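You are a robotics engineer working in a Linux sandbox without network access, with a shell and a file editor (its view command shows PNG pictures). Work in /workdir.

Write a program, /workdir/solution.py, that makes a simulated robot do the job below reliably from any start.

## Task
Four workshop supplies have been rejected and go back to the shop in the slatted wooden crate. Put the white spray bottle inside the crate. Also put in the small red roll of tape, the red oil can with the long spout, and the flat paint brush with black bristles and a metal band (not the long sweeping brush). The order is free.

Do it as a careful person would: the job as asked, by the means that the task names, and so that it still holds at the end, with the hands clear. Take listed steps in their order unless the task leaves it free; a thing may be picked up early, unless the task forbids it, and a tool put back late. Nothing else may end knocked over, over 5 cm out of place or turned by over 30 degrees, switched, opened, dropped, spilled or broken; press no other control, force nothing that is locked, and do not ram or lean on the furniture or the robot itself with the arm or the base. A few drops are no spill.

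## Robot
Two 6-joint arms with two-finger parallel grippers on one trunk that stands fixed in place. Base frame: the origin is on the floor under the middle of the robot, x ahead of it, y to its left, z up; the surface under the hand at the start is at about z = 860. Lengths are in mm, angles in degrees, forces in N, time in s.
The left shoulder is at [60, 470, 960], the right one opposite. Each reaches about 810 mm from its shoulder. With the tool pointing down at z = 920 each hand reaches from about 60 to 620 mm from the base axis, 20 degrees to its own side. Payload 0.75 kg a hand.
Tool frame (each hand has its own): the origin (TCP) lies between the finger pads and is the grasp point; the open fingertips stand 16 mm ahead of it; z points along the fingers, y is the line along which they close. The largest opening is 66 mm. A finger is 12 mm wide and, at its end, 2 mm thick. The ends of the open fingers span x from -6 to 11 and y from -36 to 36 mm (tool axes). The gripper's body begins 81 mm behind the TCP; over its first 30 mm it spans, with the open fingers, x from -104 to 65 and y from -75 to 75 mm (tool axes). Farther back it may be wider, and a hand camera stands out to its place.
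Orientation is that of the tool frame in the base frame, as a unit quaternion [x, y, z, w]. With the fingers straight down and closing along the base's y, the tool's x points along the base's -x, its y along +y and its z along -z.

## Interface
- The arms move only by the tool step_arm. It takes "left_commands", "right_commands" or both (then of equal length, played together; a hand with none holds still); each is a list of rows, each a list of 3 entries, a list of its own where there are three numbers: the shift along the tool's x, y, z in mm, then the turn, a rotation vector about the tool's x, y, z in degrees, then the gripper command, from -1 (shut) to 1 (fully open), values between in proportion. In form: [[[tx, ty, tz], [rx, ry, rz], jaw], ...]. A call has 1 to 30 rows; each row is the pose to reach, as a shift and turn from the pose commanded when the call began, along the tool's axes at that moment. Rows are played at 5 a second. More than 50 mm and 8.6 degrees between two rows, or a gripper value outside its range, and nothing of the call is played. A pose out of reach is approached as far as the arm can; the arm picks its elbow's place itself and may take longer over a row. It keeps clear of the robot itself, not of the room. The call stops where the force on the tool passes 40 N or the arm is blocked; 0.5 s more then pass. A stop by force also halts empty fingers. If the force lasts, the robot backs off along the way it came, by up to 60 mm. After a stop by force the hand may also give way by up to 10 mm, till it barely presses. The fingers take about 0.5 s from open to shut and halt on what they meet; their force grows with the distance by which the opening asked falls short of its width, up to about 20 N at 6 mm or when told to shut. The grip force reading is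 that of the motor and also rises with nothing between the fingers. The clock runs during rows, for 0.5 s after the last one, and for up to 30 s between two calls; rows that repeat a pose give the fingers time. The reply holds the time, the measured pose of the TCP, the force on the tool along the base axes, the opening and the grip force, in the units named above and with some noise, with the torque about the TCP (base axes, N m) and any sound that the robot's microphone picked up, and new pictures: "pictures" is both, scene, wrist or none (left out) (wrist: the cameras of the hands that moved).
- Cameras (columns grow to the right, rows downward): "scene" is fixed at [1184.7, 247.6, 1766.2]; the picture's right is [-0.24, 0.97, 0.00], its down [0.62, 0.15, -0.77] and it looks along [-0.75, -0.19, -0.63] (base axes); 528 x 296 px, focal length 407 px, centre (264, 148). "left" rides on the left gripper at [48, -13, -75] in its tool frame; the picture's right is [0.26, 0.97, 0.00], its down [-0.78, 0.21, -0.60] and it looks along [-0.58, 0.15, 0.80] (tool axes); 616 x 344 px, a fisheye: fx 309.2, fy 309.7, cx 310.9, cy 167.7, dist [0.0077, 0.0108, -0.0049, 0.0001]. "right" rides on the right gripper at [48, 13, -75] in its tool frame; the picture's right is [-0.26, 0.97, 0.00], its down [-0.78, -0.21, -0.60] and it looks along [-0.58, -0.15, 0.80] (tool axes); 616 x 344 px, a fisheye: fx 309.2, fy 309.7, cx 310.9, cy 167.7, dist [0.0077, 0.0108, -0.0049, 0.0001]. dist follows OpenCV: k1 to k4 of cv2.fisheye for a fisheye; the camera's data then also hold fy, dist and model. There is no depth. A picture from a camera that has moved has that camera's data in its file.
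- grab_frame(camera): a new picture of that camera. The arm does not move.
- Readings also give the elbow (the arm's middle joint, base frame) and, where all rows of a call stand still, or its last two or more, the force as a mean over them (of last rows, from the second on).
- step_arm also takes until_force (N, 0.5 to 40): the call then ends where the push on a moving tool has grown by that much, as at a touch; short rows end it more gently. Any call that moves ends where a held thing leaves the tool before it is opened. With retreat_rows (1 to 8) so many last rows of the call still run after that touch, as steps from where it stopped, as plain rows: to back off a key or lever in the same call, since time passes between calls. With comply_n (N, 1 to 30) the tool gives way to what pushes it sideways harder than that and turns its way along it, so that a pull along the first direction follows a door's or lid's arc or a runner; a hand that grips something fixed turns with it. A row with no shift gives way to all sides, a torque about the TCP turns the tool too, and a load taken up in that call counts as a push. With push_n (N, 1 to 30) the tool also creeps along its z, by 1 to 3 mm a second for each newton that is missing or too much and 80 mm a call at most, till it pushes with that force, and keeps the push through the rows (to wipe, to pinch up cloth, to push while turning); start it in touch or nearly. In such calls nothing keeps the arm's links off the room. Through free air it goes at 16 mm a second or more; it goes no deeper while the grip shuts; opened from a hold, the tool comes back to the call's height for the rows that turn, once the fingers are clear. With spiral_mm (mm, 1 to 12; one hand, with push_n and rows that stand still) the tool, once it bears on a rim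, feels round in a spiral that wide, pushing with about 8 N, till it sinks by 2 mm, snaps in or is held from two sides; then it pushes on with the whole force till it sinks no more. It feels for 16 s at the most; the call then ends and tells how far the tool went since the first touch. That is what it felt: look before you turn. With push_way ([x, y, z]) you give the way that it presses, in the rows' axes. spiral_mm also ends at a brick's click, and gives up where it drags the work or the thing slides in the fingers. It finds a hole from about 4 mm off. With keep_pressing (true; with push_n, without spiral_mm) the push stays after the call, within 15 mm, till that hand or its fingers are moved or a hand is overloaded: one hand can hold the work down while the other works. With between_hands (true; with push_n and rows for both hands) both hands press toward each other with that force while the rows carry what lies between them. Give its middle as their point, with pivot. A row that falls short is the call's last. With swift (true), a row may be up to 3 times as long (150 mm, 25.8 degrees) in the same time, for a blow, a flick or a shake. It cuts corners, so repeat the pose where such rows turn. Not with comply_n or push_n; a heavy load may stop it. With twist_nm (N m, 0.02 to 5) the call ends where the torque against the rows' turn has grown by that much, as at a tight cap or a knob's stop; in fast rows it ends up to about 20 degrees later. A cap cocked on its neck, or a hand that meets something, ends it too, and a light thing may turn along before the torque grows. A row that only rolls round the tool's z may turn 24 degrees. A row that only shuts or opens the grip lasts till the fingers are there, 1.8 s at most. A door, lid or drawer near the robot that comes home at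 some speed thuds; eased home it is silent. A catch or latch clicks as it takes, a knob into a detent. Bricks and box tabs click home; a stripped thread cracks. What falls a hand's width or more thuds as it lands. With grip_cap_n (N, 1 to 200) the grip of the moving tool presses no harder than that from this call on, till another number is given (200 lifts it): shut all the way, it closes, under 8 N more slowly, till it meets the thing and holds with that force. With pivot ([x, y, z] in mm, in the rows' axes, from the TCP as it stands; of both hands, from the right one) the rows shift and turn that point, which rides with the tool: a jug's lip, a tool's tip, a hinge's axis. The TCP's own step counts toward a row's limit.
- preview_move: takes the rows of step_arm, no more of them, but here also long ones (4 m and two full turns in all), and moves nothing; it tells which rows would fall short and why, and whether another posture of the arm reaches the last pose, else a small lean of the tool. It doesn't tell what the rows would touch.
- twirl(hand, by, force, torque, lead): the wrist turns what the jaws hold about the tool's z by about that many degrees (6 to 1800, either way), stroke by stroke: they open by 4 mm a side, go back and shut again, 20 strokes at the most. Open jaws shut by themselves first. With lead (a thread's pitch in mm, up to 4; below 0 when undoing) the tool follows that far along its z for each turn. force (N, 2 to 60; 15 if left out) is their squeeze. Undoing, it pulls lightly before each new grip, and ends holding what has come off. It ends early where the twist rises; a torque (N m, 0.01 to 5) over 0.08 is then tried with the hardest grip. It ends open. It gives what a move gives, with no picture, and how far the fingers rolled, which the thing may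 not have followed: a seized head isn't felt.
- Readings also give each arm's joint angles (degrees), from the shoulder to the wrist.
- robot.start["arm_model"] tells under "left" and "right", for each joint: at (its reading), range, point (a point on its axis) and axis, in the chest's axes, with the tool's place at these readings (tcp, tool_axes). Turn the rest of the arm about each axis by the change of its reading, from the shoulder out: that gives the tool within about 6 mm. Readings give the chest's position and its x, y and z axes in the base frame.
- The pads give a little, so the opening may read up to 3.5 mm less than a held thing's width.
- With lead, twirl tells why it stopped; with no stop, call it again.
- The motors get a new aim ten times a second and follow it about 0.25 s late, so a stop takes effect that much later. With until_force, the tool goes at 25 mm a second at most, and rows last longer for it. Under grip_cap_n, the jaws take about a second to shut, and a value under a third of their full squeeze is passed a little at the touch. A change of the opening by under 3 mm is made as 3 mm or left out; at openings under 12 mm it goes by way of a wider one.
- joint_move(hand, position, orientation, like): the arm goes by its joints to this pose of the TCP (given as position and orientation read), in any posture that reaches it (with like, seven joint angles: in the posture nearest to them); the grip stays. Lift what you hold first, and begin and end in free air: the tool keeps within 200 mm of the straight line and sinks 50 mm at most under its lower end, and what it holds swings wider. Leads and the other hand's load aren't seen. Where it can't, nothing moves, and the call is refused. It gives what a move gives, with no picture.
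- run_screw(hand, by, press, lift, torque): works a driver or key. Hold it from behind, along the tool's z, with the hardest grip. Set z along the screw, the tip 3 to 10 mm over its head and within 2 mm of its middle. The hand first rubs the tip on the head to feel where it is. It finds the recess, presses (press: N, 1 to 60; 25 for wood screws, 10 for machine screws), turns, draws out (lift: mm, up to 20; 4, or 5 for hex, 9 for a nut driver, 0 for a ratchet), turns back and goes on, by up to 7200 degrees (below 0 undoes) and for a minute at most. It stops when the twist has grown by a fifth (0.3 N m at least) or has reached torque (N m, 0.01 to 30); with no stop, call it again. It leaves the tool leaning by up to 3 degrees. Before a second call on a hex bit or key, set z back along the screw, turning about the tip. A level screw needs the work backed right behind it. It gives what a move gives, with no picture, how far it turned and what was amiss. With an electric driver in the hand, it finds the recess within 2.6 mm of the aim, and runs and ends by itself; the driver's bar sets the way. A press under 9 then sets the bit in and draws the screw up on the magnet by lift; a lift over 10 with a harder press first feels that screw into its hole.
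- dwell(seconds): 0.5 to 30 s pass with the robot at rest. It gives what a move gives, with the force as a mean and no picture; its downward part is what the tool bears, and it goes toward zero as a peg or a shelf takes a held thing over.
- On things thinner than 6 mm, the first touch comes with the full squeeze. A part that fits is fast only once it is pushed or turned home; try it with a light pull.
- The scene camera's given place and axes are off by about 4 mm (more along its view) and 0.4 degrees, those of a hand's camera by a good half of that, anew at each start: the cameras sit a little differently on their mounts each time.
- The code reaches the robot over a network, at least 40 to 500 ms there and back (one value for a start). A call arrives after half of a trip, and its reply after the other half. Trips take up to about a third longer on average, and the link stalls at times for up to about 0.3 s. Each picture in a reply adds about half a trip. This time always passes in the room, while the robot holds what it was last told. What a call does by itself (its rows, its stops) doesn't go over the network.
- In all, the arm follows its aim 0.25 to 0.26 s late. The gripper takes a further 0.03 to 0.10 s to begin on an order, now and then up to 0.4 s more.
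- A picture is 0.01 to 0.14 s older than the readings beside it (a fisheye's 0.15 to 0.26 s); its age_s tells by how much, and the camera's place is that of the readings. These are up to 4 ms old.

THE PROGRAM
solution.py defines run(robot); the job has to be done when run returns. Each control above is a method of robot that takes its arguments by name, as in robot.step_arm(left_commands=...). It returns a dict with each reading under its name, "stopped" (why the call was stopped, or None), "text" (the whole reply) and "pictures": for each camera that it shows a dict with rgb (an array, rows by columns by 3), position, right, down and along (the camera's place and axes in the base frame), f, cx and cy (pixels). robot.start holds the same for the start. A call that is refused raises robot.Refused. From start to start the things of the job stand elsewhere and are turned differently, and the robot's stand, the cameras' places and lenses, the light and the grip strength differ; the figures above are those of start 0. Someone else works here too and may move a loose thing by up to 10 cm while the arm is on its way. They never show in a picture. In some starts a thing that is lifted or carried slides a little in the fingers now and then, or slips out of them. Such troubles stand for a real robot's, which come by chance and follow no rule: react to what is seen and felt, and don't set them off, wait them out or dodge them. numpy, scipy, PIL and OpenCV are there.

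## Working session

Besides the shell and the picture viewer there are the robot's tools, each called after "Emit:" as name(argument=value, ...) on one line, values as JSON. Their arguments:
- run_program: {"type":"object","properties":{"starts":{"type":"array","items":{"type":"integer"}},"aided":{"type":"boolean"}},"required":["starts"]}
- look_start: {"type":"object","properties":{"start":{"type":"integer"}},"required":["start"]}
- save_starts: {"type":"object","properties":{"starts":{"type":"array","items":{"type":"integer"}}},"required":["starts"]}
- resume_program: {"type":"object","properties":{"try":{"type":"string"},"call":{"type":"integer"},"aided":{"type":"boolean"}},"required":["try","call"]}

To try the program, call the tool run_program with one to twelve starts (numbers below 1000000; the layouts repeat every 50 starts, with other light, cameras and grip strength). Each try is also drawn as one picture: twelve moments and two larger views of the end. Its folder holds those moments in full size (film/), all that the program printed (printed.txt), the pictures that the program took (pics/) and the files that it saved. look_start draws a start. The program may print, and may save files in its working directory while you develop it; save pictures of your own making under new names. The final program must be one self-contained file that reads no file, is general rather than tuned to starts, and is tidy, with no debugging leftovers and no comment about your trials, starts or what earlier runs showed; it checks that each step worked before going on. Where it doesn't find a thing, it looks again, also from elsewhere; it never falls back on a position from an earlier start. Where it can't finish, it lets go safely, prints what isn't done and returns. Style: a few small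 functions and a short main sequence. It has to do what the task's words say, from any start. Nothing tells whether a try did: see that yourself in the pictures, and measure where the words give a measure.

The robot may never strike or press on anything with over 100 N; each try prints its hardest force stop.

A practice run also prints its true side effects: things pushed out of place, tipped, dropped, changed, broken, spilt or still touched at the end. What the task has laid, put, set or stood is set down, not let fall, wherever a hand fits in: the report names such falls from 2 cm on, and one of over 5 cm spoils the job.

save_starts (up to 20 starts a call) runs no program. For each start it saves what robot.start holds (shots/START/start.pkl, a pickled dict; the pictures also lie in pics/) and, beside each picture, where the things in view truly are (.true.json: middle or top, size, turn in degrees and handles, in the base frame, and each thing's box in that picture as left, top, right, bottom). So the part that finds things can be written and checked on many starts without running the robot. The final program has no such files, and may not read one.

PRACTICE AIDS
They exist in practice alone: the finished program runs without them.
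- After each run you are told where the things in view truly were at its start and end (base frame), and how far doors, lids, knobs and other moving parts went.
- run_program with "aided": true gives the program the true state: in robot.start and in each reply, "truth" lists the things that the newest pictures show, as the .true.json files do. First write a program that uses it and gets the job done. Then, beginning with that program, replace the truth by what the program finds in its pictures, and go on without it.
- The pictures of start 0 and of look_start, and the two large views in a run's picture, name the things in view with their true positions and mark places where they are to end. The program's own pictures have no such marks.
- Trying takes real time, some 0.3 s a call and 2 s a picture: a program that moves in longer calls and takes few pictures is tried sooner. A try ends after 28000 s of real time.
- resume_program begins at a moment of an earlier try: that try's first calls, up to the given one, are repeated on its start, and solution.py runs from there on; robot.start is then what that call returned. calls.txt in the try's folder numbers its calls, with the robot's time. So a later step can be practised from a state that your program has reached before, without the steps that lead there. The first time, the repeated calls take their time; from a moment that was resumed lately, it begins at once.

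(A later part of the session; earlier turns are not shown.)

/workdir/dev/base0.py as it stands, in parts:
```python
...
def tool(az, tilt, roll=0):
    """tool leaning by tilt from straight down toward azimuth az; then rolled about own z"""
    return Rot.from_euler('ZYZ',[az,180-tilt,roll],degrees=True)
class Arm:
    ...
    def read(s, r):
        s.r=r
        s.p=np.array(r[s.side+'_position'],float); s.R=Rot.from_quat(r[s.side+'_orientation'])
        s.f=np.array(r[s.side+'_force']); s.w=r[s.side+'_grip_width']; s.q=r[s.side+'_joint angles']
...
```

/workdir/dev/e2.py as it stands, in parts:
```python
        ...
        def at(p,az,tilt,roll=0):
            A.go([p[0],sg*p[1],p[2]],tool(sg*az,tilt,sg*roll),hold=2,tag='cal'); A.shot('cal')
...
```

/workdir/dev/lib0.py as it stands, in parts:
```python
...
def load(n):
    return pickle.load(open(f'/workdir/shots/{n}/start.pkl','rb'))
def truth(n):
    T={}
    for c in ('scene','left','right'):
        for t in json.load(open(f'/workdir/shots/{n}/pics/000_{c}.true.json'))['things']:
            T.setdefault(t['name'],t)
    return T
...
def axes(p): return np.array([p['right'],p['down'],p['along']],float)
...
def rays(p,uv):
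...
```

```bash
cd /workdir; cat > dev/ba.py <<'E'
import sys; sys.path.insert(0,'/workdir/dev')
from lib0 import *
from scipy.optimize import least_squares
from scipy.sparse import lil_matrix
def finger_mask(side):
    m=np.full((344,616),255,np.uint8)
    P=np.array([[105,344],[130,230],[160,150],[205,145],[325,98],[425,195],[520,205],[545,260],[520,344]])
    if side=='right': P=np.c_[621-P[:,0],P[:,1]]
    cv2.fillPoly(m,[P.astype(np.int32)],0); return m
def feats(p,side):
    g=cv2.cvtColor(p['rgb'],cv2.COLOR_RGB2GRAY); g=cv2.resize(g,None,fx=2,fy=2,interpolation=cv2.INTER_CUBIC)
    m=cv2.resize(finger_mask(side),None,fx=2,fy=2) if side!='scene' else None
    k,d=cv2.SIFT_create(1500,contrastThreshold=.015).detectAndCompute(g,m)
    d=np.sqrt(d/d.sum(1,keepdims=True))
    return (np.array([x.pt for x in k])-.5)/2,d
def ba(pics,tcps,sides,verbose=0):
    F=[feats(p,s) for p,s in zip(pics,sides)]; D=[rays(p,f[0]) for p,f in zip(pics,F)]; C=np.array([p['position'] for p in pics])
    par={}
    def find(a):
        while par.setdefault(a,a)!=a: a=par[a]
        return a
    for i in range(len(pics)):
        for j in range(i):
            S=F[i][1]@F[j][1].T; dist=np.sqrt(np.maximum(2-2*S,0)); o=np.argsort(dist,1)[:,:2]; k=np.arange(len(o))
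            ok=(dist[k,o[:,0]]<.75*dist[k,o[:,1]])&(dist.argmin(0)[o[:,0]]==k)
            a,b=k[ok],o[ok,0]
            if len(a)<15: continue
            ca,cb=D[i][a]@axes(pics[i]).T,D[j][b]@axes(pics[j]).T
            E,m=cv2.findEssentialMat(ca[:,:2]/ca[:,2:],cb[:,:2]/cb[:,2:],np.eye(3),cv2.RANSAC,.999,.004)
            if m is None or m.sum()<15: continue
            for x,y in zip(a[m[:,0]>0],b[m[:,0]>0]): par[find((i,x))]=find((j,y))
    G={}
    for a in list(par): G.setdefault(find(a),[]).append(a)
    ci,pi,dd,X=[],[],[],[]
    for g in G.values():
        if len(g)<3 or len({a for a,_ in g})<len(g): continue
        A=np.array([np.eye(3)-np.outer(D[a][b],D[a][b]) for a,b in g]); c=C[[a for a,_ in g]]
        if np.linalg.eigvalsh(A.mean(0))[0]<.008: continue
        x=np.linalg.solve(A.sum(0),np.einsum('nij,nj->i',A,c))
        v=x-c; v/=np.linalg.norm(v,axis=1,keepdims=True)
        if (v*np.array([D[a][b] for a,b in g])).sum(1).min()<.99 or np.linalg.norm(x-c,axis=1).min()<120: continue
        for a,b in g: ci.append(a); pi.append(len(X)); dd.append(D[a][b])
        X.append(x)
    ci,pi,dd,X=map(np.array,(ci,pi,dd,X)); n=len(pics); tc=np.array(tcps)
    x=np.zeros((n,6))
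    for it in range(60):
        R=Rot.from_rotvec(x[:,:3],degrees=True); c=tc+R.apply(C-tc)+x[:,3:]
        d=R[ci].apply(dd); v=X[pi]-c[ci]; L=np.linalg.norm(v,axis=1,keepdims=True); u=v/L
        r=(u-d)*310; e=np.linalg.norm(r,axis=1); sg=max(.6,20*.8**it); w=1/(1+(e/sg)**2)/.25
        Jx=(np.eye(3)-u[:,:,None]*u[:,None])/L[:,:,None]*310
        sk=lambda a: np.cross(np.eye(3)[None],a[:,None])
        Jr=(np.einsum('nij,njk->nik',Jx,sk((c-tc-x[:,3:])[ci]))+sk(d)*310)*np.pi/180
        Jc=np.concatenate([Jr,-Jx],2)
        U=np.zeros((n,6,6)); np.add.at(U,ci,np.einsum('n,nij,nik->njk',w,Jc,Jc))
        V=np.zeros((len(X),3,3)); np.add.at(V,pi,np.einsum('n,nij,nik->njk',w,Jx,Jx)); V+=np.eye(3)*1e-5
        W=np.zeros((n,len(X),6,3)); W[ci,pi]=np.einsum('n,nij,nik->njk',w,Jc,Jx)
        gc=np.zeros((n,6)); np.add.at(gc,ci,np.einsum('n,nij,ni->nj',w,Jc,r)); gx=np.zeros((len(X),3)); np.add.at(gx,pi,np.einsum('n,nij,ni->nj',w,Jx,r))
        pr=np.array([1/25]*3+[1/25]*3); U+=np.diag(pr); gc+=pr*x
        Vi=np.linalg.inv(V); WV=np.einsum('cpij,pjk->cpik',W,Vi)
        S=-(WV.transpose(0,2,1,3).reshape(n*6,-1)@W.transpose(0,2,1,3).reshape(n*6,-1).T)
        for k in range(n): S[6*k:6*k+6,6*k:6*k+6]+=U[k]
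        dc=-np.linalg.solve(S,(gc-np.einsum('cpik,pk->ci',WV,gx)).ravel()).reshape(n,6)
        X=X-np.einsum('pjk,pk->pj',Vi,gx+np.einsum('cpij,ci->pj',W,dc)); x=x+dc
    good=e<1.5
    return x,X,np.bincount(ci[good],minlength=n),np.median(e),np.bincount(pi[good],minlength=len(X))
if __name__=='__main__':
    L=[e for e in pickle.load(open(sys.argv[1]+'/log.pkl','rb')) if e['tag']=='cal' and 'state' in e]
    pics=[e['r']['pictures'][e['side']] for e in L]; tc=[e['state'][e['side']+'_position'] for e in L]
    x,X,cnt,med,pc=ba(pics,tc,[e['side'] for e in L])
    print(len(X),med)
    h=np.histogram(X[pc>=3,2],np.arange(836,890,3)); print(h)
    for e,a,c in zip(L,x,cnt):
        R=Rot.from_quat(e['state'][e['side']+'_orientation'])
        print(e['side'][0],c,'q',np.array(e['state'][e['side']+'_joint angles']).round()[[0,1,3,4,5,6]],'rot world',a[:3],'tool',R.inv().apply(a[:3]),'shift',a[3:])
    pickle.dump((x,X,pc),open(sys.argv[1]+'/ba.pkl','wb'))
E
time python3 dev/ba.py runs/004_start0
```

```text
692 0.14377836325593524
(array([  0,   0,   0,   0,   0,   9,  14,  28, 288,  16,  18,   5,   8,   9,   3,   0,   5]), array([836, 839, 842, 845, 848, 851, 854, 857, 860, 863, 866, 869, 872, 875, 878, 881, 884, 887]))
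l 155 q [ -0. -19.  91.   0. 109.  -0.] rot world [-1.3  1.5  2.4] tool [ 1.3  1.5 -2.4] shift [-1.4 -2.6  1.3]
l 216 q [  0. -17.  80.  -0. 117. -30.] rot world [-1.2  1.5  2.2] tool [ 1.8  0.7 -2.2] shift [-1.8 -1.5  1.2]
l 115 q [  0.   3.  59.  -0. 118. -60.] rot world [-1.1  1.7  2.2] tool [ 2.  -0.1 -2.2] shift [-0.9  0.6  2.3]
l 67 q [ -7.  12.  52.   0. 116. -97.] rot world [-1.6  1.5  2.2] tool [ 1.5 -1.6 -2.1] shift [0.5 2.9 1.2]
l 49 q [ -22.   13.   67.   19.  106. -108.] rot world [-1.8  1.5  1.8] tool [ 0.8 -1.8 -2.2] shift [1.  0.7 0.7]
l 176 q [-15.  -0.  93.   0.  88. -60.] rot world [-1.8  1.2  2.9] tool [ 2.2 -0.5 -2.9] shift [-0.3 -1.1  1.5]
l 245 q [-15.  -0.  94.   0.  88. -15.] rot world [-1.7  1.1  2.9] tool [ 1.7  1.1 -2.9] shift [ 0.2 -3.3  1.3]
l 218 q [-15.   0. 105.   0.  75. -15.] rot world [-1.7  1.1  3.2] tool [ 1.7  1.1 -3.2] shift [ 0.8 -3.3  1.3]
l 177 q [-11. -11.  80.   0. 112. -11.] rot world [-1.6  1.4  2.3] tool [ 1.7  1.3 -2.3] shift [-0.4 -2.6  1.7]
l 209 q [ 16. -19.  79.   1. 111.  -4.] rot world [-1.   1.8  2.1] tool [ 1.3  1.4 -2.3] shift [-2.5  0.1 -0.3]
l 234 q [ 36. -11.  71.  -1. 110.   6.] rot world [-0.2  2.1  2.2] tool [ 0.8  1.7 -2.4] shift [-1.6  1.9 -0.5]
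l 99 q [ 58.   3.  60. -10. 101.  25.] rot world [0.2 2.1 2.4] tool [ 0.   1.9 -2.5] shift [ 0.5  3.5 -3.4]
l 14 q [54. 15. 49. -4. 97.  7.] rot world [0.3 2.4 2.2] tool [ 0.7  2.  -2.5] shift [ 1.5  3.9 -2.6]
l 5 q [51. 25. 44. -2. 92.  5.] rot world [0.8 2.7 2.3] tool [ 0.6  2.5 -2.6] shift [ 0.4  1.9 -2. ]
l 42 q [51. 25. 44. -2. 92. 50.] rot world [0.2 2.3 2.3] tool [-0.8  1.7 -2.7] shift [ 2.4  2.6 -3. ]
l 0 q [ 51.  25.  44.  -2.  92. -40.] rot world [0. 0. 0.] tool [0. 0. 0.] shift [0. 0. 0.]
l 7 q [51. 25. 44. -2. 92.  5.] rot world [1.  2.9 2.3] tool [ 0.5  2.7 -2.6] shift [ 0.7  0.8 -1.3]
l 15 q [53.  8. 54. -4. 95.  7.] rot world [0.1 2.5 2.1] tool [ 0.7  1.9 -2.5] shift [ 1.9  4.7 -3.5]
l 217 q [ 36. -10.  71.  -2. 110.   6.] rot world [-0.2  2.1  2.2] tool [ 0.8  1.7 -2.3] shift [-1.5  2.3 -0.8]
l 136 q [  0. -16.  79.   0. 117.   0.] rot world [-1.2  1.5  2.2] tool [ 1.2  1.5 -2.2] shift [-1.5 -2.1  1.9]
r 37 q [ -0. -19.  91.   0. 109.  -0.] rot world [-2.5  0.2 -2.6] tool [2.5 0.2 2.6] shift [-0.3 -1.5 -1.5]
r 16 q [  0. -17.  80.   0. 117. -30.] rot world [-2.9  0.2 -3.3] tool [2.4 1.6 3.3] shift [-2.1  0.9  1.4]
r 30 q [  0.   3.  58.   0. 119. -60.] rot world [-2.6  0.3 -3.5] tool [1.  2.4 3.5] shift [-2.1  0.4  3.1]
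r 5 q [ -7.  12.  52.   0. 116. -97.] rot world [-3.1  0.1 -2.4] tool [-0.1  3.1  2.4] shift [-3.3 -1.8  2.7]
r 9 q [ -22.   13.   67.   19.  107. -108.] rot world [-3.2  2.6 -2. ] tool [-1.7  3.2  2.7] shift [ 2.5  1.7 -2.5]
r 22 q [-15.   0.  93.   0.  88. -60.] rot world [-2.6  0.8 -1.7] tool [1.3 2.4 1.8] shift [-1.  -1.8  0.2]
r 34 q [-15.  -0.  93.   0.  88. -15.] rot world [-2.4  1.6 -1.6] tool [2.4 1.6 1.6] shift [ 1.4 -0.9  0.3]
r 17 q [-15.   0. 104.   0.  75. -15.] rot world [-2.4  1.5 -1. ] tool [2.4 1.5 1. ] shift [ 1.8  1.  -0.9]
r 47 q [-11. -11.  80.   0. 112. -11.] rot world [-2.9  0.6 -2.9] tool [2.9 0.6 3. ] shift [-2.7  3.  -0.6]
r 39 q [ 16. -18.  79.   1. 111.  -4.] rot world [-2.3 -0.3 -3.3] tool [2.8 0.5 3. ] shift [-0.8  0.3 -0.2]
r 88 q [ 36. -12.  72.  -2. 110.   6.] rot world [-1.9 -1.1 -3.4] tool [2.7 0.  3. ] shift [ 0.7 -1.2  0.9]
r 56 q [ 58.   3.  60. -10. 100.  24.] rot world [-0.6 -1.7 -3.2] tool [ 2.4 -1.1  2.6] shift [ 2.1 -2.3  0.4]
r 18 q [54. 15. 50. -4. 96.  8.] rot world [-1.1 -1.5 -3.1] tool [ 2.7 -0.2  2.3] shift [ 0.5 -2.9 -1.1]
r 10 q [51. 25. 44. -3. 92.  5.] rot world [-1.3 -1.3 -2.9] tool [2.7 0.  2.1] shift [ 0.3 -0.7  0.6]
r 32 q [51. 25. 44. -2. 92. 50.] rot world [-1.3 -1.4 -2.9] tool [ 1.9 -2.   2.1] shift [ 1.4  2.1 -0.6]
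r 0 q [ 51.  25.  44.  -2.  92. -40.] rot world [0. 0. 0.] tool [0. 0. 0.] shift [0. 0. 0.]
r 11 q [51. 25. 44. -2. 92.  5.] rot world [-1.3 -1.3 -2.7] tool [2.6 0.  1.9] shift [ 3.5 -2.2  1.5]
r 20 q [53.  8. 54. -4. 95.  7.] rot world [-0.9 -1.3 -3.1] tool [ 2.6 -0.2  2.3] shift [ 1.  -4.1 -0.8]
r 72 q [ 37. -10.  70.  -2. 111.   6.] rot world [-1.9 -1.2 -3.4] tool [ 2.7 -0.   3. ] shift [ 1.  -0.4  0.6]
r 42 q [  0. -16.  79.   0. 117.   0.] rot world [-2.7  0.1 -3.1] tool [2.7 0.1 3.1] shift [-2.1  0.9 -0.4]
real	0m34.378s
user	1m3.004s
sys	0m0.652s
```

```bash
cd /workdir; export OMP_NUM_THREADS=1; (python3 dev/ba.py runs/004_start1 > /tmp/b1 & python3 dev/ba.py runs/004_start12 > /tmp/b2; wait); head -3 /tmp/b1 /tmp/b2; cat > dev/an2.py <<'E'
import sys; sys.path.insert(0,'/workdir/dev')
from lib0 import *
from scipy.optimize import least_squares
def fk(M,q):
    R=Rot.identity(); t=np.zeros(3); ax=[]; pt=[]
    for k in (0,1,3,4,5,6):
        a=R.apply(M['axis'][k]); p=R.apply(np.array(M['point'][k])+[0,0,960])+t
        ax.append(a); pt.append(p)
        r=Rot.from_rotvec(a/np.linalg.norm(a)*(q[k]-M['at'][k]),degrees=True); R=r*R; t=r.apply(t-p)+p
    return np.array(ax),np.array(pt),R.apply(np.array(M['tcp'])+[0,0,960])+t
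for n in (0,1,12):
    d=f'runs/004_start{n}'; M=load(n)['arm_model']
    L=[e for e in pickle.load(open(d+'/log.pkl','rb')) if e['tag']=='cal' and 'state' in e]
    x,X,pc=pickle.load(open(d+'/ba.pkl','rb'))
    cnt=[int(l.split()[1]) for l in open({0:'/dev/null',1:'/tmp/b1',12:'/tmp/b2'}[n]) if l[:2] in('l ','r ')] or [99 if abs(a).sum()>0 and i not in(13,16,23,24,33) else 0 for i,a in enumerate(x)]
    for side in ('left','right'):
        A=[];b=[];K=[]
        for e,a,c in zip(L,x,cnt):
            if e['side']!=side or c<25: continue
            st=e['state']; ax,pt,tcp=fk(M[side],st[side+'_joint angles']); R=Rot.from_quat(st[side+'_orientation']).as_matrix()
            J=np.r_[ax.T,np.cross(ax,tcp-pt).T*np.pi/180]
            mount=np.block([[R,np.zeros((3,3))],[np.zeros((3,3)),R]])
            g=np.r_[np.zeros((3,3)),np.eye(3)]
            A.append(np.c_[J,mount,g]); b.append(a); K.append(e)
        A=np.array(A); b=np.array(b); w=np.array([5,5,5,1,1,1.])
        pr=np.diag([1/3]*6+[1/.3]*3+[1/2]*3+[1/5]*3)
        s=np.linalg.lstsq(np.r_[(A*w[:,None]).reshape(-1,15),pr],np.r_[(b*w).ravel(),np.zeros(15)],rcond=None)[0]
        print(n,side,len(b),'joint',s[:6],'mount',s[6:12],'gauge',s[12:],'res',np.round((A@s-b).std(0),2).tolist(),'raw shift sd',b[:,3:].std(0),b[:,3:].mean(0))
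E
python3 dev/an2.py; grep -h '^[lr] ' /tmp/b1 /tmp/b2 | awk '$2>40' | cut -c1-150 | awk 'NR%2'
```

```text
==> /tmp/b1 <==
647 0.17343859535746808
(array([  0,   0,   1,   1,   9,  32, 177,  47,  17,  11,   9,   5,   7,   6,  12,  59,  12]), array([836, 839, 842, 845, 848, 851, 854, 857, 860, 863, 866, 869, 872, 875, 878, 881, 884, 887]))
l 120 q [ -0. -19.  91.   0. 109.  -0.] rot world [-3.3 -0.6  4.3] tool [ 3.3 -0.6 -4.2] shift [ 0.3  0.2 -0.7]

==> /tmp/b2 <==
540 0.16306300556760267
(array([  0,   0,   0,   2,   2,   6,  12,  29, 200,  30,   5,  12,   6,   1,   2,   3,   2]), array([836, 839, 842, 845, 848, 851, 854, 857, 860, 863, 866, 869, 872, 875, 878, 881, 884, 887]))
l 87 q [  0. -19.  91.   0. 109.   0.] rot world [ 1.9 -0.8 -3.8] tool [-1.9 -0.8  3.7] shift [-0.7  0.8 -0. ]
0 left 17 joint [-0.7  0.4 -0.8  1.3  2.1  2.1] mount [-0.1 -0.2 -0.   2.6 -0.9  0.3] gauge [ 5.9 -0.6 -0.3] res [0.12, 0.08, 0.04, 0.43, 0.56, 0.61] raw shift sd [1.4 2.6 1.9] [-0.2  0.4  0. ]
0 right 16 joint [ 0.7 -0.  -1.2 -2.9  1.6  2.6] mount [-0.  -0.   0.   1.7  1.9 -2.9] gauge [ 4.2  4.6 -8.8] res [0.17, 0.23, 0.1, 0.8, 1.42, 1.28] raw shift sd [1.7 1.9 1.1] [ 0.1 -0.5  0.1]
1 left 19 joint [-1.  -0.   0.5  3.  -0.9  4.3] mount [ 0.3 -0.1 -0.  -2.   1.9  2. ] gauge [-3.5  3.3  4. ] res [0.17, 0.11, 0.08, 0.95, 1.03, 0.99] raw shift sd [1.4 1.3 1.4] [ 0.3 -0.3  0.5]
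1 right 16 joint [ 0.1  0.4 -0.5 -0.1  0.5 -0.5] mount [ 0.2  0.1 -0.   1.5  1.3 -2. ] gauge [ 1.3  0.1 -2.5] res [0.13, 0.15, 0.07, 0.61, 0.68, 0.99] raw shift sd [0.9 1.4 0.9] [-0.1  0.3 -0.5]
12 left 15 joint [ 0.6 -0.5  0.2 -1.9 -0.3 -3.7] mount [-0.1 -0.2  0.   1.1 -0.2 -2.8] gauge [ 1.  -2.7 -4.9] res [0.08, 0.13, 0.07, 0.63, 0.96, 0.9] raw shift sd [0.9 0.8 1.3] [-1.1  0.4 -0.2]
12 right 7 joint [-0.6  1.  -1.   0.5  2.7  1.5] mount [ 0.2 -0.2  0.   3.4  1.2 -1.1] gauge [6.2 1.5 0.6] res [0.11, 0.07, 0.08, 0.56, 0.72, 0.91] raw shift sd [1.3 2.5 2.4] [-0.5 -1.5  0.1]
l 120 q [ -0. -19.  91.   0. 109.  -0.] rot world [-3.3 -0.6  4.3] tool [ 3.3 -0.6 -4.2] shift [ 0.3  0.2 -0.7]
l 113 q [  0.   3.  58.  -0. 119. -60.] rot world [-3.1 -0.3  3.9] tool [ 1.3 -2.8 -3.9] shift [ 2.  -0.  -0.5]
l 67 q [ -22.   13.   67.   19.  107. -107.] rot world [-2.5  0.2  4.9] tool [-1.5 -2.5 -4.7] shift [ 2.6 -1.1  3. ]
l 63 q [-15.   0.  93.   0.  88. -15.] rot world [-2.9 -1.3  5.6] tool [ 3.1 -1.4 -5.5] shift [ 1.2  1.3 -0.9]
l 157 q [-11. -10.  80.   0. 112. -11.] rot world [-2.9 -1.4  4.2] tool [ 3.  -1.4 -4.1] shift [ 0.   0.8 -1.4]
l 139 q [ 37. -12.  72.  -2. 110.   6.] rot world [-3.2  1.5  3.7] tool [ 2.8 -0.3 -4.3] shift [-1.  -1.8  1.1]
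l 141 q [ 37. -10.  70.  -2. 110.   6.] rot world [-3.3  1.5  3.7] tool [ 2.9 -0.3 -4.3] shift [-1.3 -1.7  1.2]
r 90 q [  0.   3.  58.  -0. 119. -60.] rot world [-0.5  0.3  0.4] tool [-0.   0.6 -0.4] shift [ 0.5 -0.1  0.9]
r 58 q [ -22.   13.   67.   19.  106. -108.] rot world [0.  0.  0.6] tool [-0.3 -0.  -0.6] shift [ 1.  -3.5 -2.3]
r 44 q [-15.   0. 105.   0.  75. -15.] rot world [-0.2  0.3  0.4] tool [ 0.2  0.3 -0.4] shift [ 0.8  1.8 -1.1]
r 43 q [ 16. -18.  79.   0. 111.  -4.] rot world [-0.6  0.4  0.5] tool [ 0.3  0.5 -0.5] shift [-0.3  0.9 -0.4]
r 65 q [ 58.   2.  60. -10. 100.  24.] rot world [-0.8  0.   0.3] tool [ 0.5  0.4 -0.5] shift [-2.1  0.7 -0.8]
r 116 q [ 37. -10.  71.  -2. 110.   6.] rot world [-0.7  0.2  0.4] tool [ 0.4  0.5 -0.5] shift [-0.7  0.8  0.4]
l 144 q [  0. -17.  80.  -0. 117. -30.] rot world [ 1.9 -0.9 -3.4] tool [-2.   0.2  3.4] shift [-1.1  0.5 -1. ]
l 44 q [ -8.  12.  53.   0. 116. -97.] rot world [ 1.6 -0.2 -3.7] tool [-0.2  1.6  3.6] shift [-0.3  0.4  1.7]
l 197 q [-15.  -0.  94.   0.  88. -15.] rot world [ 2.1 -0.4 -4.5] tool [-2.2 -0.3  4.4] shift [-1.8 -0.9  1.1]
l 103 q [-11. -10.  79.   0. 112. -11.] rot world [ 2.1 -0.6 -3.7] tool [-2.1 -0.6  3.6] shift [-3.1 -0.8 -0.9]
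l 150 q [ 36. -11.  71.  -1. 111.   6.] rot world [ 1.5 -2.  -3.3] tool [-1.7 -1.   3.6] shift [ 0.2  0.9 -1.2]
l 157 q [ 37. -10.  71.  -2. 110.   6.] rot world [ 1.5 -2.  -3.3] tool [-1.7 -1.   3.7] shift [ 0.5  0.4 -0.8]
r 66 q [ 36. -11.  71.  -1. 110.   5.] rot world [-1.1  2.4 -1.9] tool [0.1 2.6 1.9] shift [-0.1 -2.6 -0.3]
r 69 q [ 36. -10.  70.  -1. 110.   6.] rot world [-1.1  2.3 -1.9] tool [0.1 2.6 1.9] shift [-0.  -2.9 -0.5]
```

```bash
cd /workdir; mkdir -p src; cat > src/10_geom.py <<'E'
import cv2
import numpy as np
from scipy.ndimage import map_coordinates
from scipy.optimize import differential_evolution, least_squares, minimize
from scipy.spatial import cKDTree
from scipy.spatial.transform import Rotation

BENCH, FLOOR, RIM = 860.0, 875.0, 1070.0
UPPER_ARM, FOREARM, HAND = 305.9, 300.0, 200.0
SHOULDERS = {"left": (60.0, 470.0, 960.0), "right": (60.0, -470.0, 960.0)}
inv = np.linalg.inv


def shift(x=0.0, y=0.0, z=0.0):
    offset = np.stack(np.broadcast_arrays(x, y, z), -1)
    pose = np.tile(np.eye(4), offset.shape[:-1] + (1, 1))
    pose[..., :3, 3] = offset
    return pose


def turn(axis, degrees):
    i, j = {"x": (1, 2), "y": (2, 0), "z": (0, 1)}[axis]
    angle = np.radians(degrees)
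    pose = np.tile(np.eye(4), np.shape(angle) + (1, 1))
    pose[..., i, i] = pose[..., j, j] = np.cos(angle)
    pose[..., j, i], pose[..., i, j] = np.sin(angle), -np.sin(angle)
    return pose


def moved(pose, points):
    return points @ np.swapaxes(pose[..., :3, :3], -1, -2) + pose[..., None, :3, 3]


def to_forearm(side, waist, shoulder, elbow):
    return shift(*SHOULDERS[side]) @ turn("z", waist) @ turn("y", shoulder) @ shift(z=UPPER_ARM) @ turn("y", elbow)


def to_tool(side, joints):
    waist, shoulder, elbow, twist, bend, roll = np.moveaxis(joints, -1, 0)
    wrist = to_forearm(side, waist, shoulder, elbow) @ shift(z=FOREARM)
    return wrist @ turn("z", twist) @ turn("y", bend) @ turn("z", roll) @ shift(z=HAND)


def to_joints(side, tool):
    """Joint angles for a tool pose. A pose out of reach gives a negative elbow angle."""
    x, y, z = np.moveaxis(tool[..., :3, 3] - HAND * tool[..., :3, 2] - SHOULDERS[side], -1, 0)
    cosine = (x * x + y * y + z * z - UPPER_ARM ** 2 - FOREARM ** 2) / (2 * UPPER_ARM * FOREARM)
    elbow = np.arccos(np.clip(cosine, -1, 1)) - np.maximum(cosine - 1, 0)
    shoulder = np.arctan2(np.hypot(x, y), z) - np.arctan2(FOREARM * np.sin(elbow), UPPER_ARM + FOREARM * np.cos(elbow))
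    arm = np.degrees([np.arctan2(y, x), shoulder, elbow])
    m = np.swapaxes(to_forearm(side, *arm)[..., :3, :3], -1, -2) @ tool[..., :3, :3]
    wrist = np.degrees([np.arctan2(m[..., 1, 2], m[..., 0, 2]), np.arccos(np.clip(m[..., 2, 2], -1, 1)),
                        np.arctan2(m[..., 2, 1], -m[..., 2, 0])])
    return np.stack([*arm, *wrist], -1)
E
python3 - <<'E'
import sys; sys.path.insert(0,'dev')
from lib0 import *
exec(open('src/10_geom.py').read())
def P(p,q):
    T=shift(*p); T[:3,:3]=Rot.from_quat(q).as_matrix(); return T
for n in (0,12):
  prev=None
  for e in pickle.load(open(f'runs/004_start{n}/log.pkl','rb')):
    if 'state' in e or e['side']!='left': continue
    r=e['r']; c=to_joints('left',P(e['cp'],e['cR'])); m=to_joints('left',P(r['left_position'],r['left_orientation']))
    if prev is not None: print(n,'q',c.round(),'dq',(c-prev).round(),'err',m-c,'read',np.array(r['left_joint angles'])[[0,1,3,4,5,6]]*[-1,1,1,-1,1,-1]+[0,11.23,-11.23,0,0,0]-m)
    prev=c
E
```

```text
0 q [  0.  -8.  80.   0. 109.   0.] dq [-0. -0.  0. -0. -0. -0.] err [ 0.1  0.4 -0.3 -0.1  0.3  0.2] read [ 0.   0.   0.1  0.  -0.   0. ]
0 q [  0.  -5.  68.  -0. 117.  30.] dq [  0.   3. -11.  -0.   8.  30.] err [-0.  -0.4  0.4  0.1 -0.2 -0.2] read [-0.1 -0.   0.1  0.  -0.1 -0. ]
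0 q [  0.  15.  47.  -0. 119.  60.] dq [  0.  20. -22.  -0.   2.  30.] err [ 0.1 -0.7  1.  -0.  -0.6 -0.2] read [-0.1  0.1  0.   0.1 -0.   0.2]
0 q [  7.  24.  41.  -0. 116.  97.] dq [ 7.  9. -6. -0. -3. 37.] err [-0.2  0.1 -0.2 -0.   0.6 -0.4] read [ 0.  -0.1  0.1  0.  -0.1 -0. ]
0 q [ 22.  24.  57. -19. 106. 108.] dq [ 15.   0.  16. -19.  -9.  10.] err [-0.2 -0.1 -0.5  0.1  0.3 -0.3] read [ 0.   0.1  0.   0.1 -0.1  0.1]
0 q [15. 10. 82. -0. 88. 60.] dq [ -7. -14.  26.  19. -18. -48.] err [ 0.2  1.3 -0.3 -0.2  0.2  0.4] read [ 0. -0.  0.  0.  0.  0.]
0 q [15. 10. 82. -0. 88. 15.] dq [  0.   0.   0.   0.   0. -45.] err [ 0.1  1.3 -0.2 -0.1  0.2  0.4] read [ 0.  -0.1  0.  -0.1 -0.1  0.1]
0 q [15. 12. 94. -0. 75. 15.] dq [  0.   2.  11.  -0. -13.   0.] err [ 0.2 -0.6 -0.2 -0.2  0.2  0.4] read [-0.  0.  0. -0.  0.  0.]
0 q [ 10.  -1.  68.  -0. 112.  10.] dq [ -4. -12. -25.   0.  38.  -4.] err [ 0.5  0.8  0.9 -0.2 -0.3  0.5] read [-0.   0.  -0.1  0.   0.1  0. ]
0 q [-16.  -8.  67.  -1. 111.   4.] dq [-26.  -7.  -1.  -1.  -1.  -7.] err [-0.1  0.4  0.7  0.2  0.1 -0.1] read [-0.1 -0.   0.   0.   0.   0. ]
0 q [-36.   0.  60.   1. 110.  -6.] dq [-20.   8.  -7.   2.  -1. -10.] err [-0.1 -0.2  0.5  0.2  0.2 -0.2] read [-0.  -0.   0.   0.1 -0.   0. ]
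0 q [-58.  14.  48.   9. 100. -25.] dq [-22.  14. -12.   8. -10. -19.] err [-0.3 -0.1  0.5  0.5  0.6 -0. ] read [ 0.1  0.1 -0.  -0.1  0.1  0. ]
0 q [-53.  26.  38.   3.  96.  -7.] dq [  5.  12. -10.  -7.  -4.  17.] err [-0.4  0.2  0.1  0.7  0.3 -0.1] read [ 0.  -0.   0.1  0.  -0.1  0. ]
0 q [-50.  35.  33.   2.  91.  -5.] dq [ 3. 10. -5. -1. -5.  2.] err [-0.5  0.4 -0.2  0.7  0.6 -0.3] read [ 0.  0. -0. -0.  0.  0.]
0 q [-50.  35.  33.   2.  91. -50.] dq [  0.  -0.   0.  -0.  -0. -45.] err [-0.3  0.7 -0.6  0.5  0.6 -0. ] read [ 0.1  0.1 -0.  -0.1  0.1  0.2]
0 q [-50.  35.  33.   2.  91.  40.] dq [ 0.  0.  0.  0.  0. 90.] err [-0.3  0.7 -0.7  0.4  0.7 -0.2] read [-0.   0.  -0.   0.1  0.  -0.1]
0 q [-50.  35.  33.   2.  91.  -5.] dq [  0.   0.   0.  -0.   0. -45.] err [-0.3  0.8 -0.4  0.4  0.6  0.2] read [-0.  -0.1  0.   0.  -0.1  0. ]
0 q [-53.  17.  43.   3.  95.  -7.] dq [ -3. -18.  10.   2.   4.  -2.] err [-0.3  2.  -0.6  0.3  0.1  0.1] read [-0.   0.1 -0.1  0.   0.1  0.1]
0 q [-36.   0.  60.   1. 110.  -6.] dq [ 17. -17.  17.  -2.  15.   2.] err [-0.4  1.1 -0.2  0.4 -0.3 -0.2] read [ 0.  -0.   0.1 -0.  -0.  -0. ]
0 q [  0.  -5.  68.   0. 117.   0.] dq [36. -5.  9. -1.  7.  6.] err [-0.   0.6 -0.4 -0.3  0.  -0.1] read [ 0.  -0.1  0.1  0.1 -0.1  0. ]
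12 q [  0.  -8.  80.   0. 109.   0.] dq [ 0. -0.  0. -0. -0.  0.] err [-0.   0.4 -0.3 -0.   0.2 -0.3] read [ 0.  -0.   0.   0.  -0.1  0.2]
12 q [  0.  -5.  68.  -0. 117.  30.] dq [  0.   3. -11.  -0.   8.  30.] err [-0.  -0.4  0.7  0.  -0.1 -0.5] read [-0.1  0.   0.   0.1 -0.1  0.2]
12 q [  0.  15.  47.  -0. 119.  60.] dq [  0.  20. -22.  -0.   2.  30.] err [-0.1 -0.3  0.5 -0.1 -0.3 -0.3] read [-0.   0.   0.   0.1 -0.1  0. ]
12 q [  7.  24.  41.  -0. 116.  97.] dq [ 7.  9. -6. -0. -3. 37.] err [ 0.2 -0.2  0.5 -0.2  0.2 -0.1] read [ 0.  -0.1  0.2  0.  -0.1  0.1]
12 q [ 22.  24.  57. -19. 106. 108.] dq [ 15.   0.  16. -19.  -9.  10.] err [-0.  -0.  -0.6 -0.2  0.3 -0.3] read [-0.1  0.   0.   0.2 -0.   0.1]
12 q [15. 10. 82. -0. 88. 60.] dq [ -7. -14.  26.  19. -18. -48.] err [ 0.1  1.2 -0.3 -0.2  0.3  0.2] read [-0.  -0.   0.   0.  -0.1  0. ]
12 q [15. 10. 82. -0. 88. 15.] dq [  0.   0.   0.   0.   0. -45.] err [ 0.   1.1 -0.1 -0.3  0.2  0.3] read [ 0.   0.1 -0.  -0.   0.   0.2]
12 q [15. 12. 94. -0. 75. 15.] dq [  0.   2.  11.  -0. -13.   0.] err [ 0.1 -0.2 -0.4 -0.5  0.3  0.4] read [-0.1  0.1  0.   0.1  0.1 -0.1]
12 q [ 10.  -1.  68.  -0. 112.  10.] dq [ -4. -12. -25.   0.  38.  -4.] err [ 0.2  1.5 -0.4 -0.3  0.   0.1] read [-0.   0.   0.1 -0.1 -0.  -0. ]
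12 q [-16.  -8.  67.  -1. 111.   4.] dq [-26.  -7.  -1.  -1.  -1.  -7.] err [ 0.3  1.   0.  -0.2  0.4  0.2] read [-0.1 -0.1  0.1  0.1 -0.   0. ]
12 q [-36.   0.  60.   1. 110.  -6.] dq [-20.   8.  -7.   2.  -1. -10.] err [-0.3  0.1 -0.3  0.4  0.5 -0.1] read [ 0.1  0.   0.  -0.1 -0.   0. ]
12 q [-58.  14.  48.   9. 100. -25.] dq [-22.  14. -12.   8. -10. -19.] err [-0.3  0.1  0.1  0.2  0.8  0.1] read [ 0.  0.  0. -0. -0. -0.]
12 q [-53.  26.  38.   3.  96.  -7.] dq [  5.  12. -10.  -7.  -4.  17.] err [-0.5  0.2  0.2  0.9  0.5 -0.4] read [ 0.   0.1 -0.1 -0.   0.1  0.1]
12 q [-50.  35.  33.   2.  91.  -5.] dq [ 3. 10. -5. -1. -5.  2.] err [-0.5  0.5  0.1  0.8  0.5 -0.5] read [-0.   0.1 -0.1 -0.1  0.1  0.1]
12 q [-50.  35.  33.   2.  91. -50.] dq [  0.  -0.   0.  -0.  -0. -45.] err [-0.3  0.8 -0.9  0.6  0.7  0.1] read [-0.  -0.1  0.3 -0.1 -0.2  0.1]
12 q [-50.  35.  33.   2.  91.  40.] dq [ 0.  0.  0.  0.  0. 90.] err [-0.2  0.7 -0.7  0.4  0.3 -0.4] read [-0.1  0.1 -0.2  0.2  0.2  0. ]
12 q [-50.  35.  33.   2.  91.  -5.] dq [  0.   0.   0.  -0.   0. -45.] err [-0.3  0.9 -0.3  0.6  0.3  0.1] read [-0.  -0.   0.2  0.  -0.1  0. ]
12 q [-53.  17.  43.   3.  95.  -7.] dq [ -3. -18.  10.   2.   4.  -2.] err [-0.1  1.9 -1.1  0.3  0.7  0.3] read [-0.   0.   0.1 -0.  -0.   0.1]
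12 q [-36.   0.  60.   1. 110.  -6.] dq [ 17. -17.  17.  -2.  15.   2.] err [-0.9  1.3 -0.4  0.8 -0.3 -0.6] read [ 0.1 -0.   0.1 -0.1 -0.   0. ]
12 q [  0.  -5.  68.   0. 117.   0.] dq [36. -5.  9. -1.  7.  6.] err [-0.2  0.3  0.  -0.1 -0.4 -0.3] read [-0.1 -0.   0.1  0.  -0.   0.1]
```

```bash
cd /workdir; cat > src/20_shapes.py <<'E'


def lathe(colour, *levels):
    """Convex pieces between rings, each ring given as height, half length and half width."""
    angles = np.linspace(0, 2 * np.pi, 14, endpoint=False)
    rings = [np.c_[a * np.cos(angles), b * np.sin(angles), np.full(14, z)] for z, a, b in levels]
    return [(colour, np.r_[low, high]) for low, high in zip(rings, rings[1:])]


def strip(colour, *sections):
    """Convex pieces between upright rectangles, each given as x and z of two ends and a half width."""
    frames = [np.array([(x0, -w, z0), (x0, w, z0), (x1, -w, z1), (x1, w, z1)], float) for x0, z0, x1, z1, w in sections]
    return [(colour, np.r_[first, second]) for first, second in zip(frames, frames[1:])]


class Thing:
    """A thing to fetch: its shape about its foot, how it may be gripped, and where it is now."""

    def __init__(self, name, side, parts, grip, width, opening, facings, leans, spin, upright=False):
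        self.name, self.side, self.parts, self.upright = name, side, parts, upright
        self.grip, self.width, self.opening = grip, width, opening
        self.facings, self.leans, self.spin = facings, leans, spin
        self.points = np.unique(np.concatenate([points for _, points in parts]), axis=0)
        self.pose, self.packed = None, False


def make_things():
    tape = lathe("red", (0, 31, 31), (19, 31, 31))
    brush = (strip("red", (-110, 4, -110, 13, 5), (-100, 3, -100, 14, 13), (-80, 3, -80, 14, 15), (-55, 3, -55, 14, 12),
                   (-28, 3, -28, 14, 9), (-14, 3, -14, 14, 12), (4, 2, 4, 15, 21), (20, 2, 20, 15, 24))
             + strip("grey", (20, 0, 20, 17, 24), (39, 0, 39, 17, 24), (58, 0, 58, 17, 24))
             + strip("black", (58, 1, 58, 16, 24), (84, 2, 84, 15, 25), (110, 4, 110, 13, 25)))
    can = (lathe("red", (0, 39, 39), (22, 39, 39), (44, 39, 39), (66, 39, 39), (92, 18, 18))
           + lathe("brass", (92, 19.5, 19.5), (108, 19.5, 19.5), (109, 8, 8), (128, 8, 8))
           + strip("brass", (-4, 128, 4, 128, 4), (-12, 147, -5, 151, 4), (-28, 165, -24, 171, 4), (-52, 177, -50, 183, 3),
                   (-75, 181, -75, 186, 3), (-98, 181, -98, 185, 2), (-121, 181, -121, 184, 2))
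           + strip("red", (19, 102, 19, 105, 7), (52, 97, 54, 100, 7), (61, 88, 64, 89, 7), (61, 60, 64, 60, 7),
                   (61, 33, 64, 31, 7), (39, 24, 39, 21, 7))
           + strip("grey", (8, 123, 8, 125, 6), (34, 126, 34, 128, 6), (59, 115, 60, 117, 6)))
    bottle = (lathe("white", (0, 52, 29), (26, 52, 29), (52, 52, 29), (78, 52, 29), (105, 52, 29), (128, 41, 25),
                    (150, 28, 20), (174, 15, 15), (202, 15, 15))
              + lathe("green", (202, 16.5, 16.5), (224, 16.5, 16.5), (225, 11, 11), (235, 11, 11))
              + strip("white", (-45, 247, -44, 270, 13), (-12, 236, -10, 268, 13), (20, 234, 27, 265, 13),
                      (36, 223, 37, 254, 13), (43, 223, 44, 228, 13))
              + strip("green", (-59, 251, -59, 266, 7), (-45, 251, -45, 266, 7))
              + strip("green", (-40, 245, -32, 243, 6), (-49, 218, -43, 218, 6), (-47, 198, -41, 198, 6)))
    return [Thing("roll of tape", "right", tape, (0, 24, 12), 14, 40, (0, 180), (0, 25), 180),
            Thing("paint brush", "left", brush, (-28, 0, 10), 18, 52, (0, 180), (0, 30), 0),
            Thing("oil can", "left", can, (0, 0, 103), 39, 66, (180,), (12, 45), 35, upright=True),
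            Thing("spray bottle", "right", bottle, (0, 0, 246), 26, 66, (0, 180), (45, 60), 0, upright=True)]
E
cat > src/40_plan.py <<'E'


JOINT_LOW = np.array([-120, -85, 14, -150, 20, -163])
JOINT_HIGH = np.array([120, 75, 158, 150, 121, 163])
CRATE_BOXES = np.array([[(195.5, 0, 105), (4.5, 150, 105)], [(0, 145.5, 105), (200, 4.5, 105)],
                        [(179, 129, 105), (12, 12, 105)]])
FINGER_BALLS = np.array([(0, 1, 12, 5), (0, 3, -3, 7), (0, 6, -20, 11), (-11, 8, -38, 10), (11, 8, -38, 10),
                         (-19, 9, -56, 11), (19, 9, -56, 11), (0, 9, -68, 17)], float)
HAND_BALLS = np.array([(x, y, -92, 15) for x in (-8, 8) for y in (-62, -37, -12, 12, 37, 62)]
                      + [(54, 0, -84, 16), (30, 0, -92, 15), (0, 0, -122, 33), (0, 0, -160, 30), (0, 0, -200, 32),
                         (-50, 0, -124, 18), (-84, 0, -116, 30)], float)
FOREARM_BALLS = np.array([(0, 0, z, 30 if 120 < z < 210 else 24) for z in range(0, 300, 18)], float)


def crate_distance(crate, points):
    folded = np.abs((points - crate[:3, 3]) @ crate[:3, :3])
    beyond = np.abs(folded[..., None, :] - CRATE_BOXES[:, 0]) - CRATE_BOXES[:, 1]
    return (np.linalg.norm(np.maximum(beyond, 0), axis=-1) + np.minimum(beyond.max(-1), 0)).min(-1)


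class Space:
    """What one arm has to keep clear of: the crate and the things that it is not handling."""

    def __init__(self, side, crate, others):
        self.side, self.crate = side, crate
        self.tree = cKDTree(np.concatenate([np.zeros((1, 3))] + [moved(t.pose, t.points) for t in others if t.pose is not None]))

    def distance(self, points):
        return np.minimum(crate_distance(self.crate, points), self.tree.query(points, distance_upper_bound=100)[0])

    def gaps(self, joints, opening):
        """How far each ball of the hand and the forearm is from touching something."""
        finger = FINGER_BALLS + (0, opening / 2, 0, 0)
        hand = np.r_[finger, finger * (1, -1, 1, 1), HAND_BALLS]
        centres = np.concatenate([moved(to_tool(self.side, joints), hand[:, :3]),
                                  moved(to_forearm(self.side, *joints[:, :3].T), FOREARM_BALLS[:, :3])], 1)
        gaps = self.distance(centres) - np.r_[hand[:, 3], FOREARM_BALLS[:, 3]]
        own = np.linalg.norm(centres[:, len(hand):] - centres[:, len(hand) - 1, None], axis=-1) - 35
        return np.c_[gaps, own.min(1)]


def strain(joints):
    """Degrees beyond the comfortable range of each joint."""
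    return np.maximum(joints - JOINT_HIGH, 0) + np.maximum(JOINT_LOW - joints, 0)


def crowding(gaps):
    return np.exp(-np.clip(gaps, -40, None) / 10)


def hold_of(thing, facing, lean, spin):
    """The tool's pose in the thing's frame, with the pads at its grip point."""
    x, y, z = thing.grip
    return shift(x, 0, z) @ turn("z", spin) @ shift(y=y) @ turn("z", facing) @ turn("y", 180 - lean) @ shift(z=-8)


def choose(thing, space):
    """The hold and the spot in the crate that leave the most room at both ends of the carry."""
    def unpack(v):
        facing = np.take(thing.facings, v[0].astype(int))
        hold = hold_of(thing, facing, v[1], v[2])
        return hold, space.crate @ shift(v[3], v[4], FLOOR - BENCH + v[6]) @ turn("z", v[5] - v[2] - facing)

    def terms(v):
        hold, spot = unpack(v)
        poses = [thing.pose @ hold, thing.pose @ hold @ shift(z=-50), spot @ hold, shift(z=50) @ spot @ hold]
        joints = [to_joints(space.side, pose) for pose in poses]
        openings = thing.opening, thing.opening, thing.width + 20, thing.width + 20
        gaps = [space.gaps(q, opening).min(1) for q, opening in zip(joints, openings)]
        gaps.append(space.distance(moved(spot, thing.points)).min(1))
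        return np.array(gaps), sum(strain(q).sum(1) for q in joints), np.abs(joints[0][:, 5]) + np.abs(joints[2][:, 5])

    def cost(v):
        gaps, strained, roll = terms(v)
        return crowding(gaps).sum(0) + 0.2 * strained + 0.01 * v[6] + 0.0003 * np.abs(v[2]) * thing.upright + 0.0001 * roll

    bounds = [(0, len(thing.facings) - 0.01), thing.leans, (-thing.spin, thing.spin), (-150, 150), (-100, 100),
              (-130, 130), (0, 0 if thing.upright else 14)]
    best = differential_evolution(cost, bounds, vectorized=True, updating="deferred", popsize=20, maxiter=70,
                                  polish=False, seed=0)
    thing.info = best.x, best.fun, [a[..., 0] for a in terms(best.x[:, None])]
    return (*unpack(best.x), best.fun)
E
cat > dev/plan1.py <<'E'
import sys,time; sys.path.insert(0,'/workdir/dev')
from lib0 import *
for f in ('10_geom','20_shapes','40_plan'): exec(open(f'/workdir/src/{f}.py').read())
NAMES={'roll of tape':('insulating tape',0),'paint brush':('paint brush',0),'oil can':('oil can',28),'spray bottle':('spray bottle',3.5)}
def true_pose(T,name):
    k,dx=NAMES[name]; t=T[k]; return shift(*t['centre'][:2],t['foot_top_z'][0])@turn('z',t['yaw'])@shift(dx)
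def true_crate(T):
    t=T['wooden crate']; return shift(*t['centre'][:2],860)@turn('z',(t['yaw']+90)%180-90)
if __name__=='__main__':
  for n in map(int,sys.argv[1:]):
    T=truth(n); things=make_things(); crate=true_crate(T)
    for t in things: t.pose=true_pose(T,t.name)
    for t in things:
        t0=time.time()
        hold,spot,c=choose(t,Space(t.side,crate,[o for o in things if o is not t]))
        t.pose=spot
        x,f,(g,s,r)=t.info
        print(n,t.name[-5:],'%.2f'%f,x.round(),'gaps',g.round(),'strain %.0f roll %.0f  %.1fs'%(s,r,time.time()-t0))
E
export OMP_NUM_THREADS=1; (python3 dev/plan1.py 17 25 34 1 7 27 >/tmp/a & python3 dev/plan1.py 3 12 33 20 22 0 > /tmp/b; wait); cat /tmp/a /tmp/b
```

```text
17  tape 0.08 [  1.   7.  18. -90.  11.  36.   0.] gaps [96. 95. 26. 48. 71.] strain 0 roll 9  1.6s
17 brush 1.60 [  1.  19.   0. -73.  20. -51.  14.] gaps [82. 78.  4. 13.  7.] strain 0 roll 138  1.2s
17 l can 0.58 [  1.  43. -31. -42.  -2. -51.   0.] gaps [37. 58. 32. 39.  7.] strain 0 roll 28  2.7s
17 ottle 0.07 [  2.  49.   0. 109. -74.  23.   0.] gaps [40. 72. 59. 95. 34.] strain 0 roll 107  1.8s
25  tape 0.12 [  1.  12. -40. -76.  22.  37.   0.] gaps [40. 60. 24. 54. 84.] strain 0 roll 82  1.3s
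25 brush 1.91 [   1.   18.    0. -106.   69.  -67.   12.] gaps [61. 58.  2.  9.  5.] strain 0 roll 46  1.5s
25 l can 16.60 [   1.   12.   35. -126.   88.  -72.    0.] gaps [ 14.  21. -11.   9.  -4.] strain 57 roll 161  2.0s
25 ottle 0.01 [  1.  46.   0.  65. -25.  34.   0.] gaps [84. 83. 80. 95. 77.] strain 0 roll 90  1.0s
34  tape 0.30 [   2.   13.  -90. -100.  -11.   37.    9.] gaps [58. 72. 20. 29. 60.] strain 0 roll 47  0.9s
34 brush 1.13 [  1.  21.   0. -41.  17. -46.  14.] gaps [95. 95.  5. 15. 19.] strain 0 roll 25  1.4s
34 l can 0.53 [  1.  39. -35. -52. -24. -49.   0.] gaps [22. 39. 32. 41. 11.] strain 0 roll 23  2.8s
34 ottle 0.14 [   0.   45.    0. -121.  -87.  -20.    0.] gaps [84. 83. 52. 86. 21.] strain 0 roll 169  1.7s
1  tape 0.03 [   1.    1. -102.  -75.   -5.   46.    0.] gaps [96. 95. 36. 50. 85.] strain 0 roll 1  1.4s
1 brush 1.02 [  1.  11.   0. -76.  25. -56.  11.] gaps [96. 96. 10. 17. 10.] strain 0 roll 10  1.3s
1 l can 0.51 [  1.  39. -30. -28.  -5. -55.   0.] gaps [59. 78. 40. 48.  8.] strain 0 roll 62  2.9s
1 ottle 0.03 [  2.  48.   0. 101.  12.  38.   0.] gaps [47. 69. 68. 95. 46.] strain 0 roll 97  2.0s
7  tape 0.03 [  2.   1. -45. -72. -11.  50.   0.] gaps [82. 95. 37. 51. 89.] strain 0 roll 6  1.3s
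7 brush 1.02 [  1.  14.   0. -65.  22. -50.  14.] gaps [45. 56. 10. 19. 10.] strain 0 roll 71  1.4s
7 l can 0.40 [  0.  43.  -6.  11.   1. -52.   0.] gaps [59. 57. 29. 36. 12.] strain 0 roll 87  2.6s
7 ottle 0.04 [  2.  49.   0. 115. -27.  55.   0.] gaps [80. 82. 61. 94. 39.] strain 0 roll 120  2.0s
27  tape 0.09 [  2.   4. -13. -88. -14.  53.   0.] gaps [47. 61. 26. 48. 73.] strain 0 roll 14  1.5s
27 brush 0.57 [  1.  18.   0. -15.  11. -52.  14.] gaps [83. 80. 13. 25. 29.] strain 0 roll 134  1.4s
27 l can 0.31 [  1.  34.  22.  26.   5. -49.   0.] gaps [91. 91. 33. 46. 14.] strain 0 roll 72  2.7s
27 ottle 0.12 [   1.   46.    0. -138.   62.   78.    0.] gaps [86. 84. 52. 95. 23.] strain 0 roll 113  1.5s
3  tape 0.60 [   1.   21. -142. -101.    2.   33.   14.] gaps [95. 96. 13. 18. 59.] strain 0 roll 40  1.8s
3 brush 0.17 [  1.   6.   0.  -1.  11. -51.   0.] gaps [74. 89. 21. 40. 41.] strain 0 roll 91  1.1s
3 l can 0.15 [  1.  34.  35. 120.   8. -47.   0.] gaps [71. 65. 30. 43. 28.] strain 0 roll 140  2.7s
3 ottle 0.06 [  1.  45.   0. -58. -80.   5.   0.] gaps [55. 83. 56. 90. 32.] strain 0 roll 128  1.4s
12  tape 0.43 [  0.  14. -54. -62. -53.  55.  14.] gaps [51. 64. 17. 25. 57.] strain 0 roll 47  1.2s
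12 brush 0.29 [  1.   9.   0. -42.  31.   2.   6.] gaps [85. 73. 19. 35. 38.] strain 0 roll 172  0.8s
12 l can 0.39 [  0.  35.  35. -10.   3. -20.   0.] gaps [30. 49. 43. 53. 12.] strain 0 roll 161  2.4s
12 ottle 0.13 [   2.   46.    0. -139.  -61.   97.    0.] gaps [89. 88. 51. 92. 22.] strain 0 roll 128  1.1s
33  tape 0.04 [  1.   6. -26. -83.  32.  37.   0.] gaps [96. 96. 35. 55. 77.] strain 0 roll 14  1.6s
33 brush 0.94 [  0.  13.   0. -43.  18. -54.  11.] gaps [68. 78. 11. 24. 10.] strain 0 roll 120  1.3s
33 l can 0.31 [  1.  45.  30.  69.   5. -44.   0.] gaps [37. 55. 23. 30. 22.] strain 0 roll 133  3.0s
33 ottle 0.07 [   1.   45.    0. -104.  -66.  -28.    0.] gaps [34. 67. 62. 84. 40.] strain 0 roll 143  1.1s
20  tape 0.07 [  1.   4.   4. -65. -39.  37.   0.] gaps [65. 81. 29. 47. 71.] strain 0 roll 78  1.7s
20 brush 0.08 [  1.   3.   0.  24.   3. -43.   0.] gaps [69. 81. 28. 50. 50.] strain 0 roll 30  1.0s
20 l can 0.23 [  0.  16.  35. 120.  26. -32.   0.] gaps [41. 48. 28. 44. 21.] strain 0 roll 80  2.5s
20 ottle 0.04 [   0.   45.    0. -125.   52.   84.    0.] gaps [80. 78. 59. 95. 37.] strain 0 roll 128  1.0s
22  tape 0.20 [  1.  11. 104. -99. -21.  53.   2.] gaps [64. 83. 20. 31. 61.] strain 0 roll 22  1.3s
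22 brush 0.82 [  0.  15.   0. -42.  23. -55.  14.] gaps [85. 83. 10. 17. 21.] strain 0 roll 125  1.1s
22 l can 2.65 [  1.  18. -35. -86.  36. -48.   0.] gaps [18.  7. 18. 29.  8.] strain 7 roll 98  2.2s
22 ottle 0.06 [  1.  56.   0. 111. -70.  33.   0.] gaps [82. 79. 44. 93. 34.] strain 0 roll 104  1.4s
0  tape 0.21 [  1.  11. -44. -61. -52.  53.   1.] gaps [74. 84. 20. 30. 58.] strain 0 roll 126  1.8s
0 brush 0.85 [  1.  16.   0. -62.  30. -22.  14.] gaps [42. 45. 11. 15. 24.] strain 0 roll 140  1.1s
0 l can 0.40 [  1.  39. -16.  -2.   2. -43.   0.] gaps [86. 95. 32. 41. 11.] strain 0 roll 25  2.6s
0 ottle 0.07 [  0.  51.   0.  64. -83.   5.   0.] gaps [70. 86. 55. 93. 29.] strain 0 roll 127  1.6s
```

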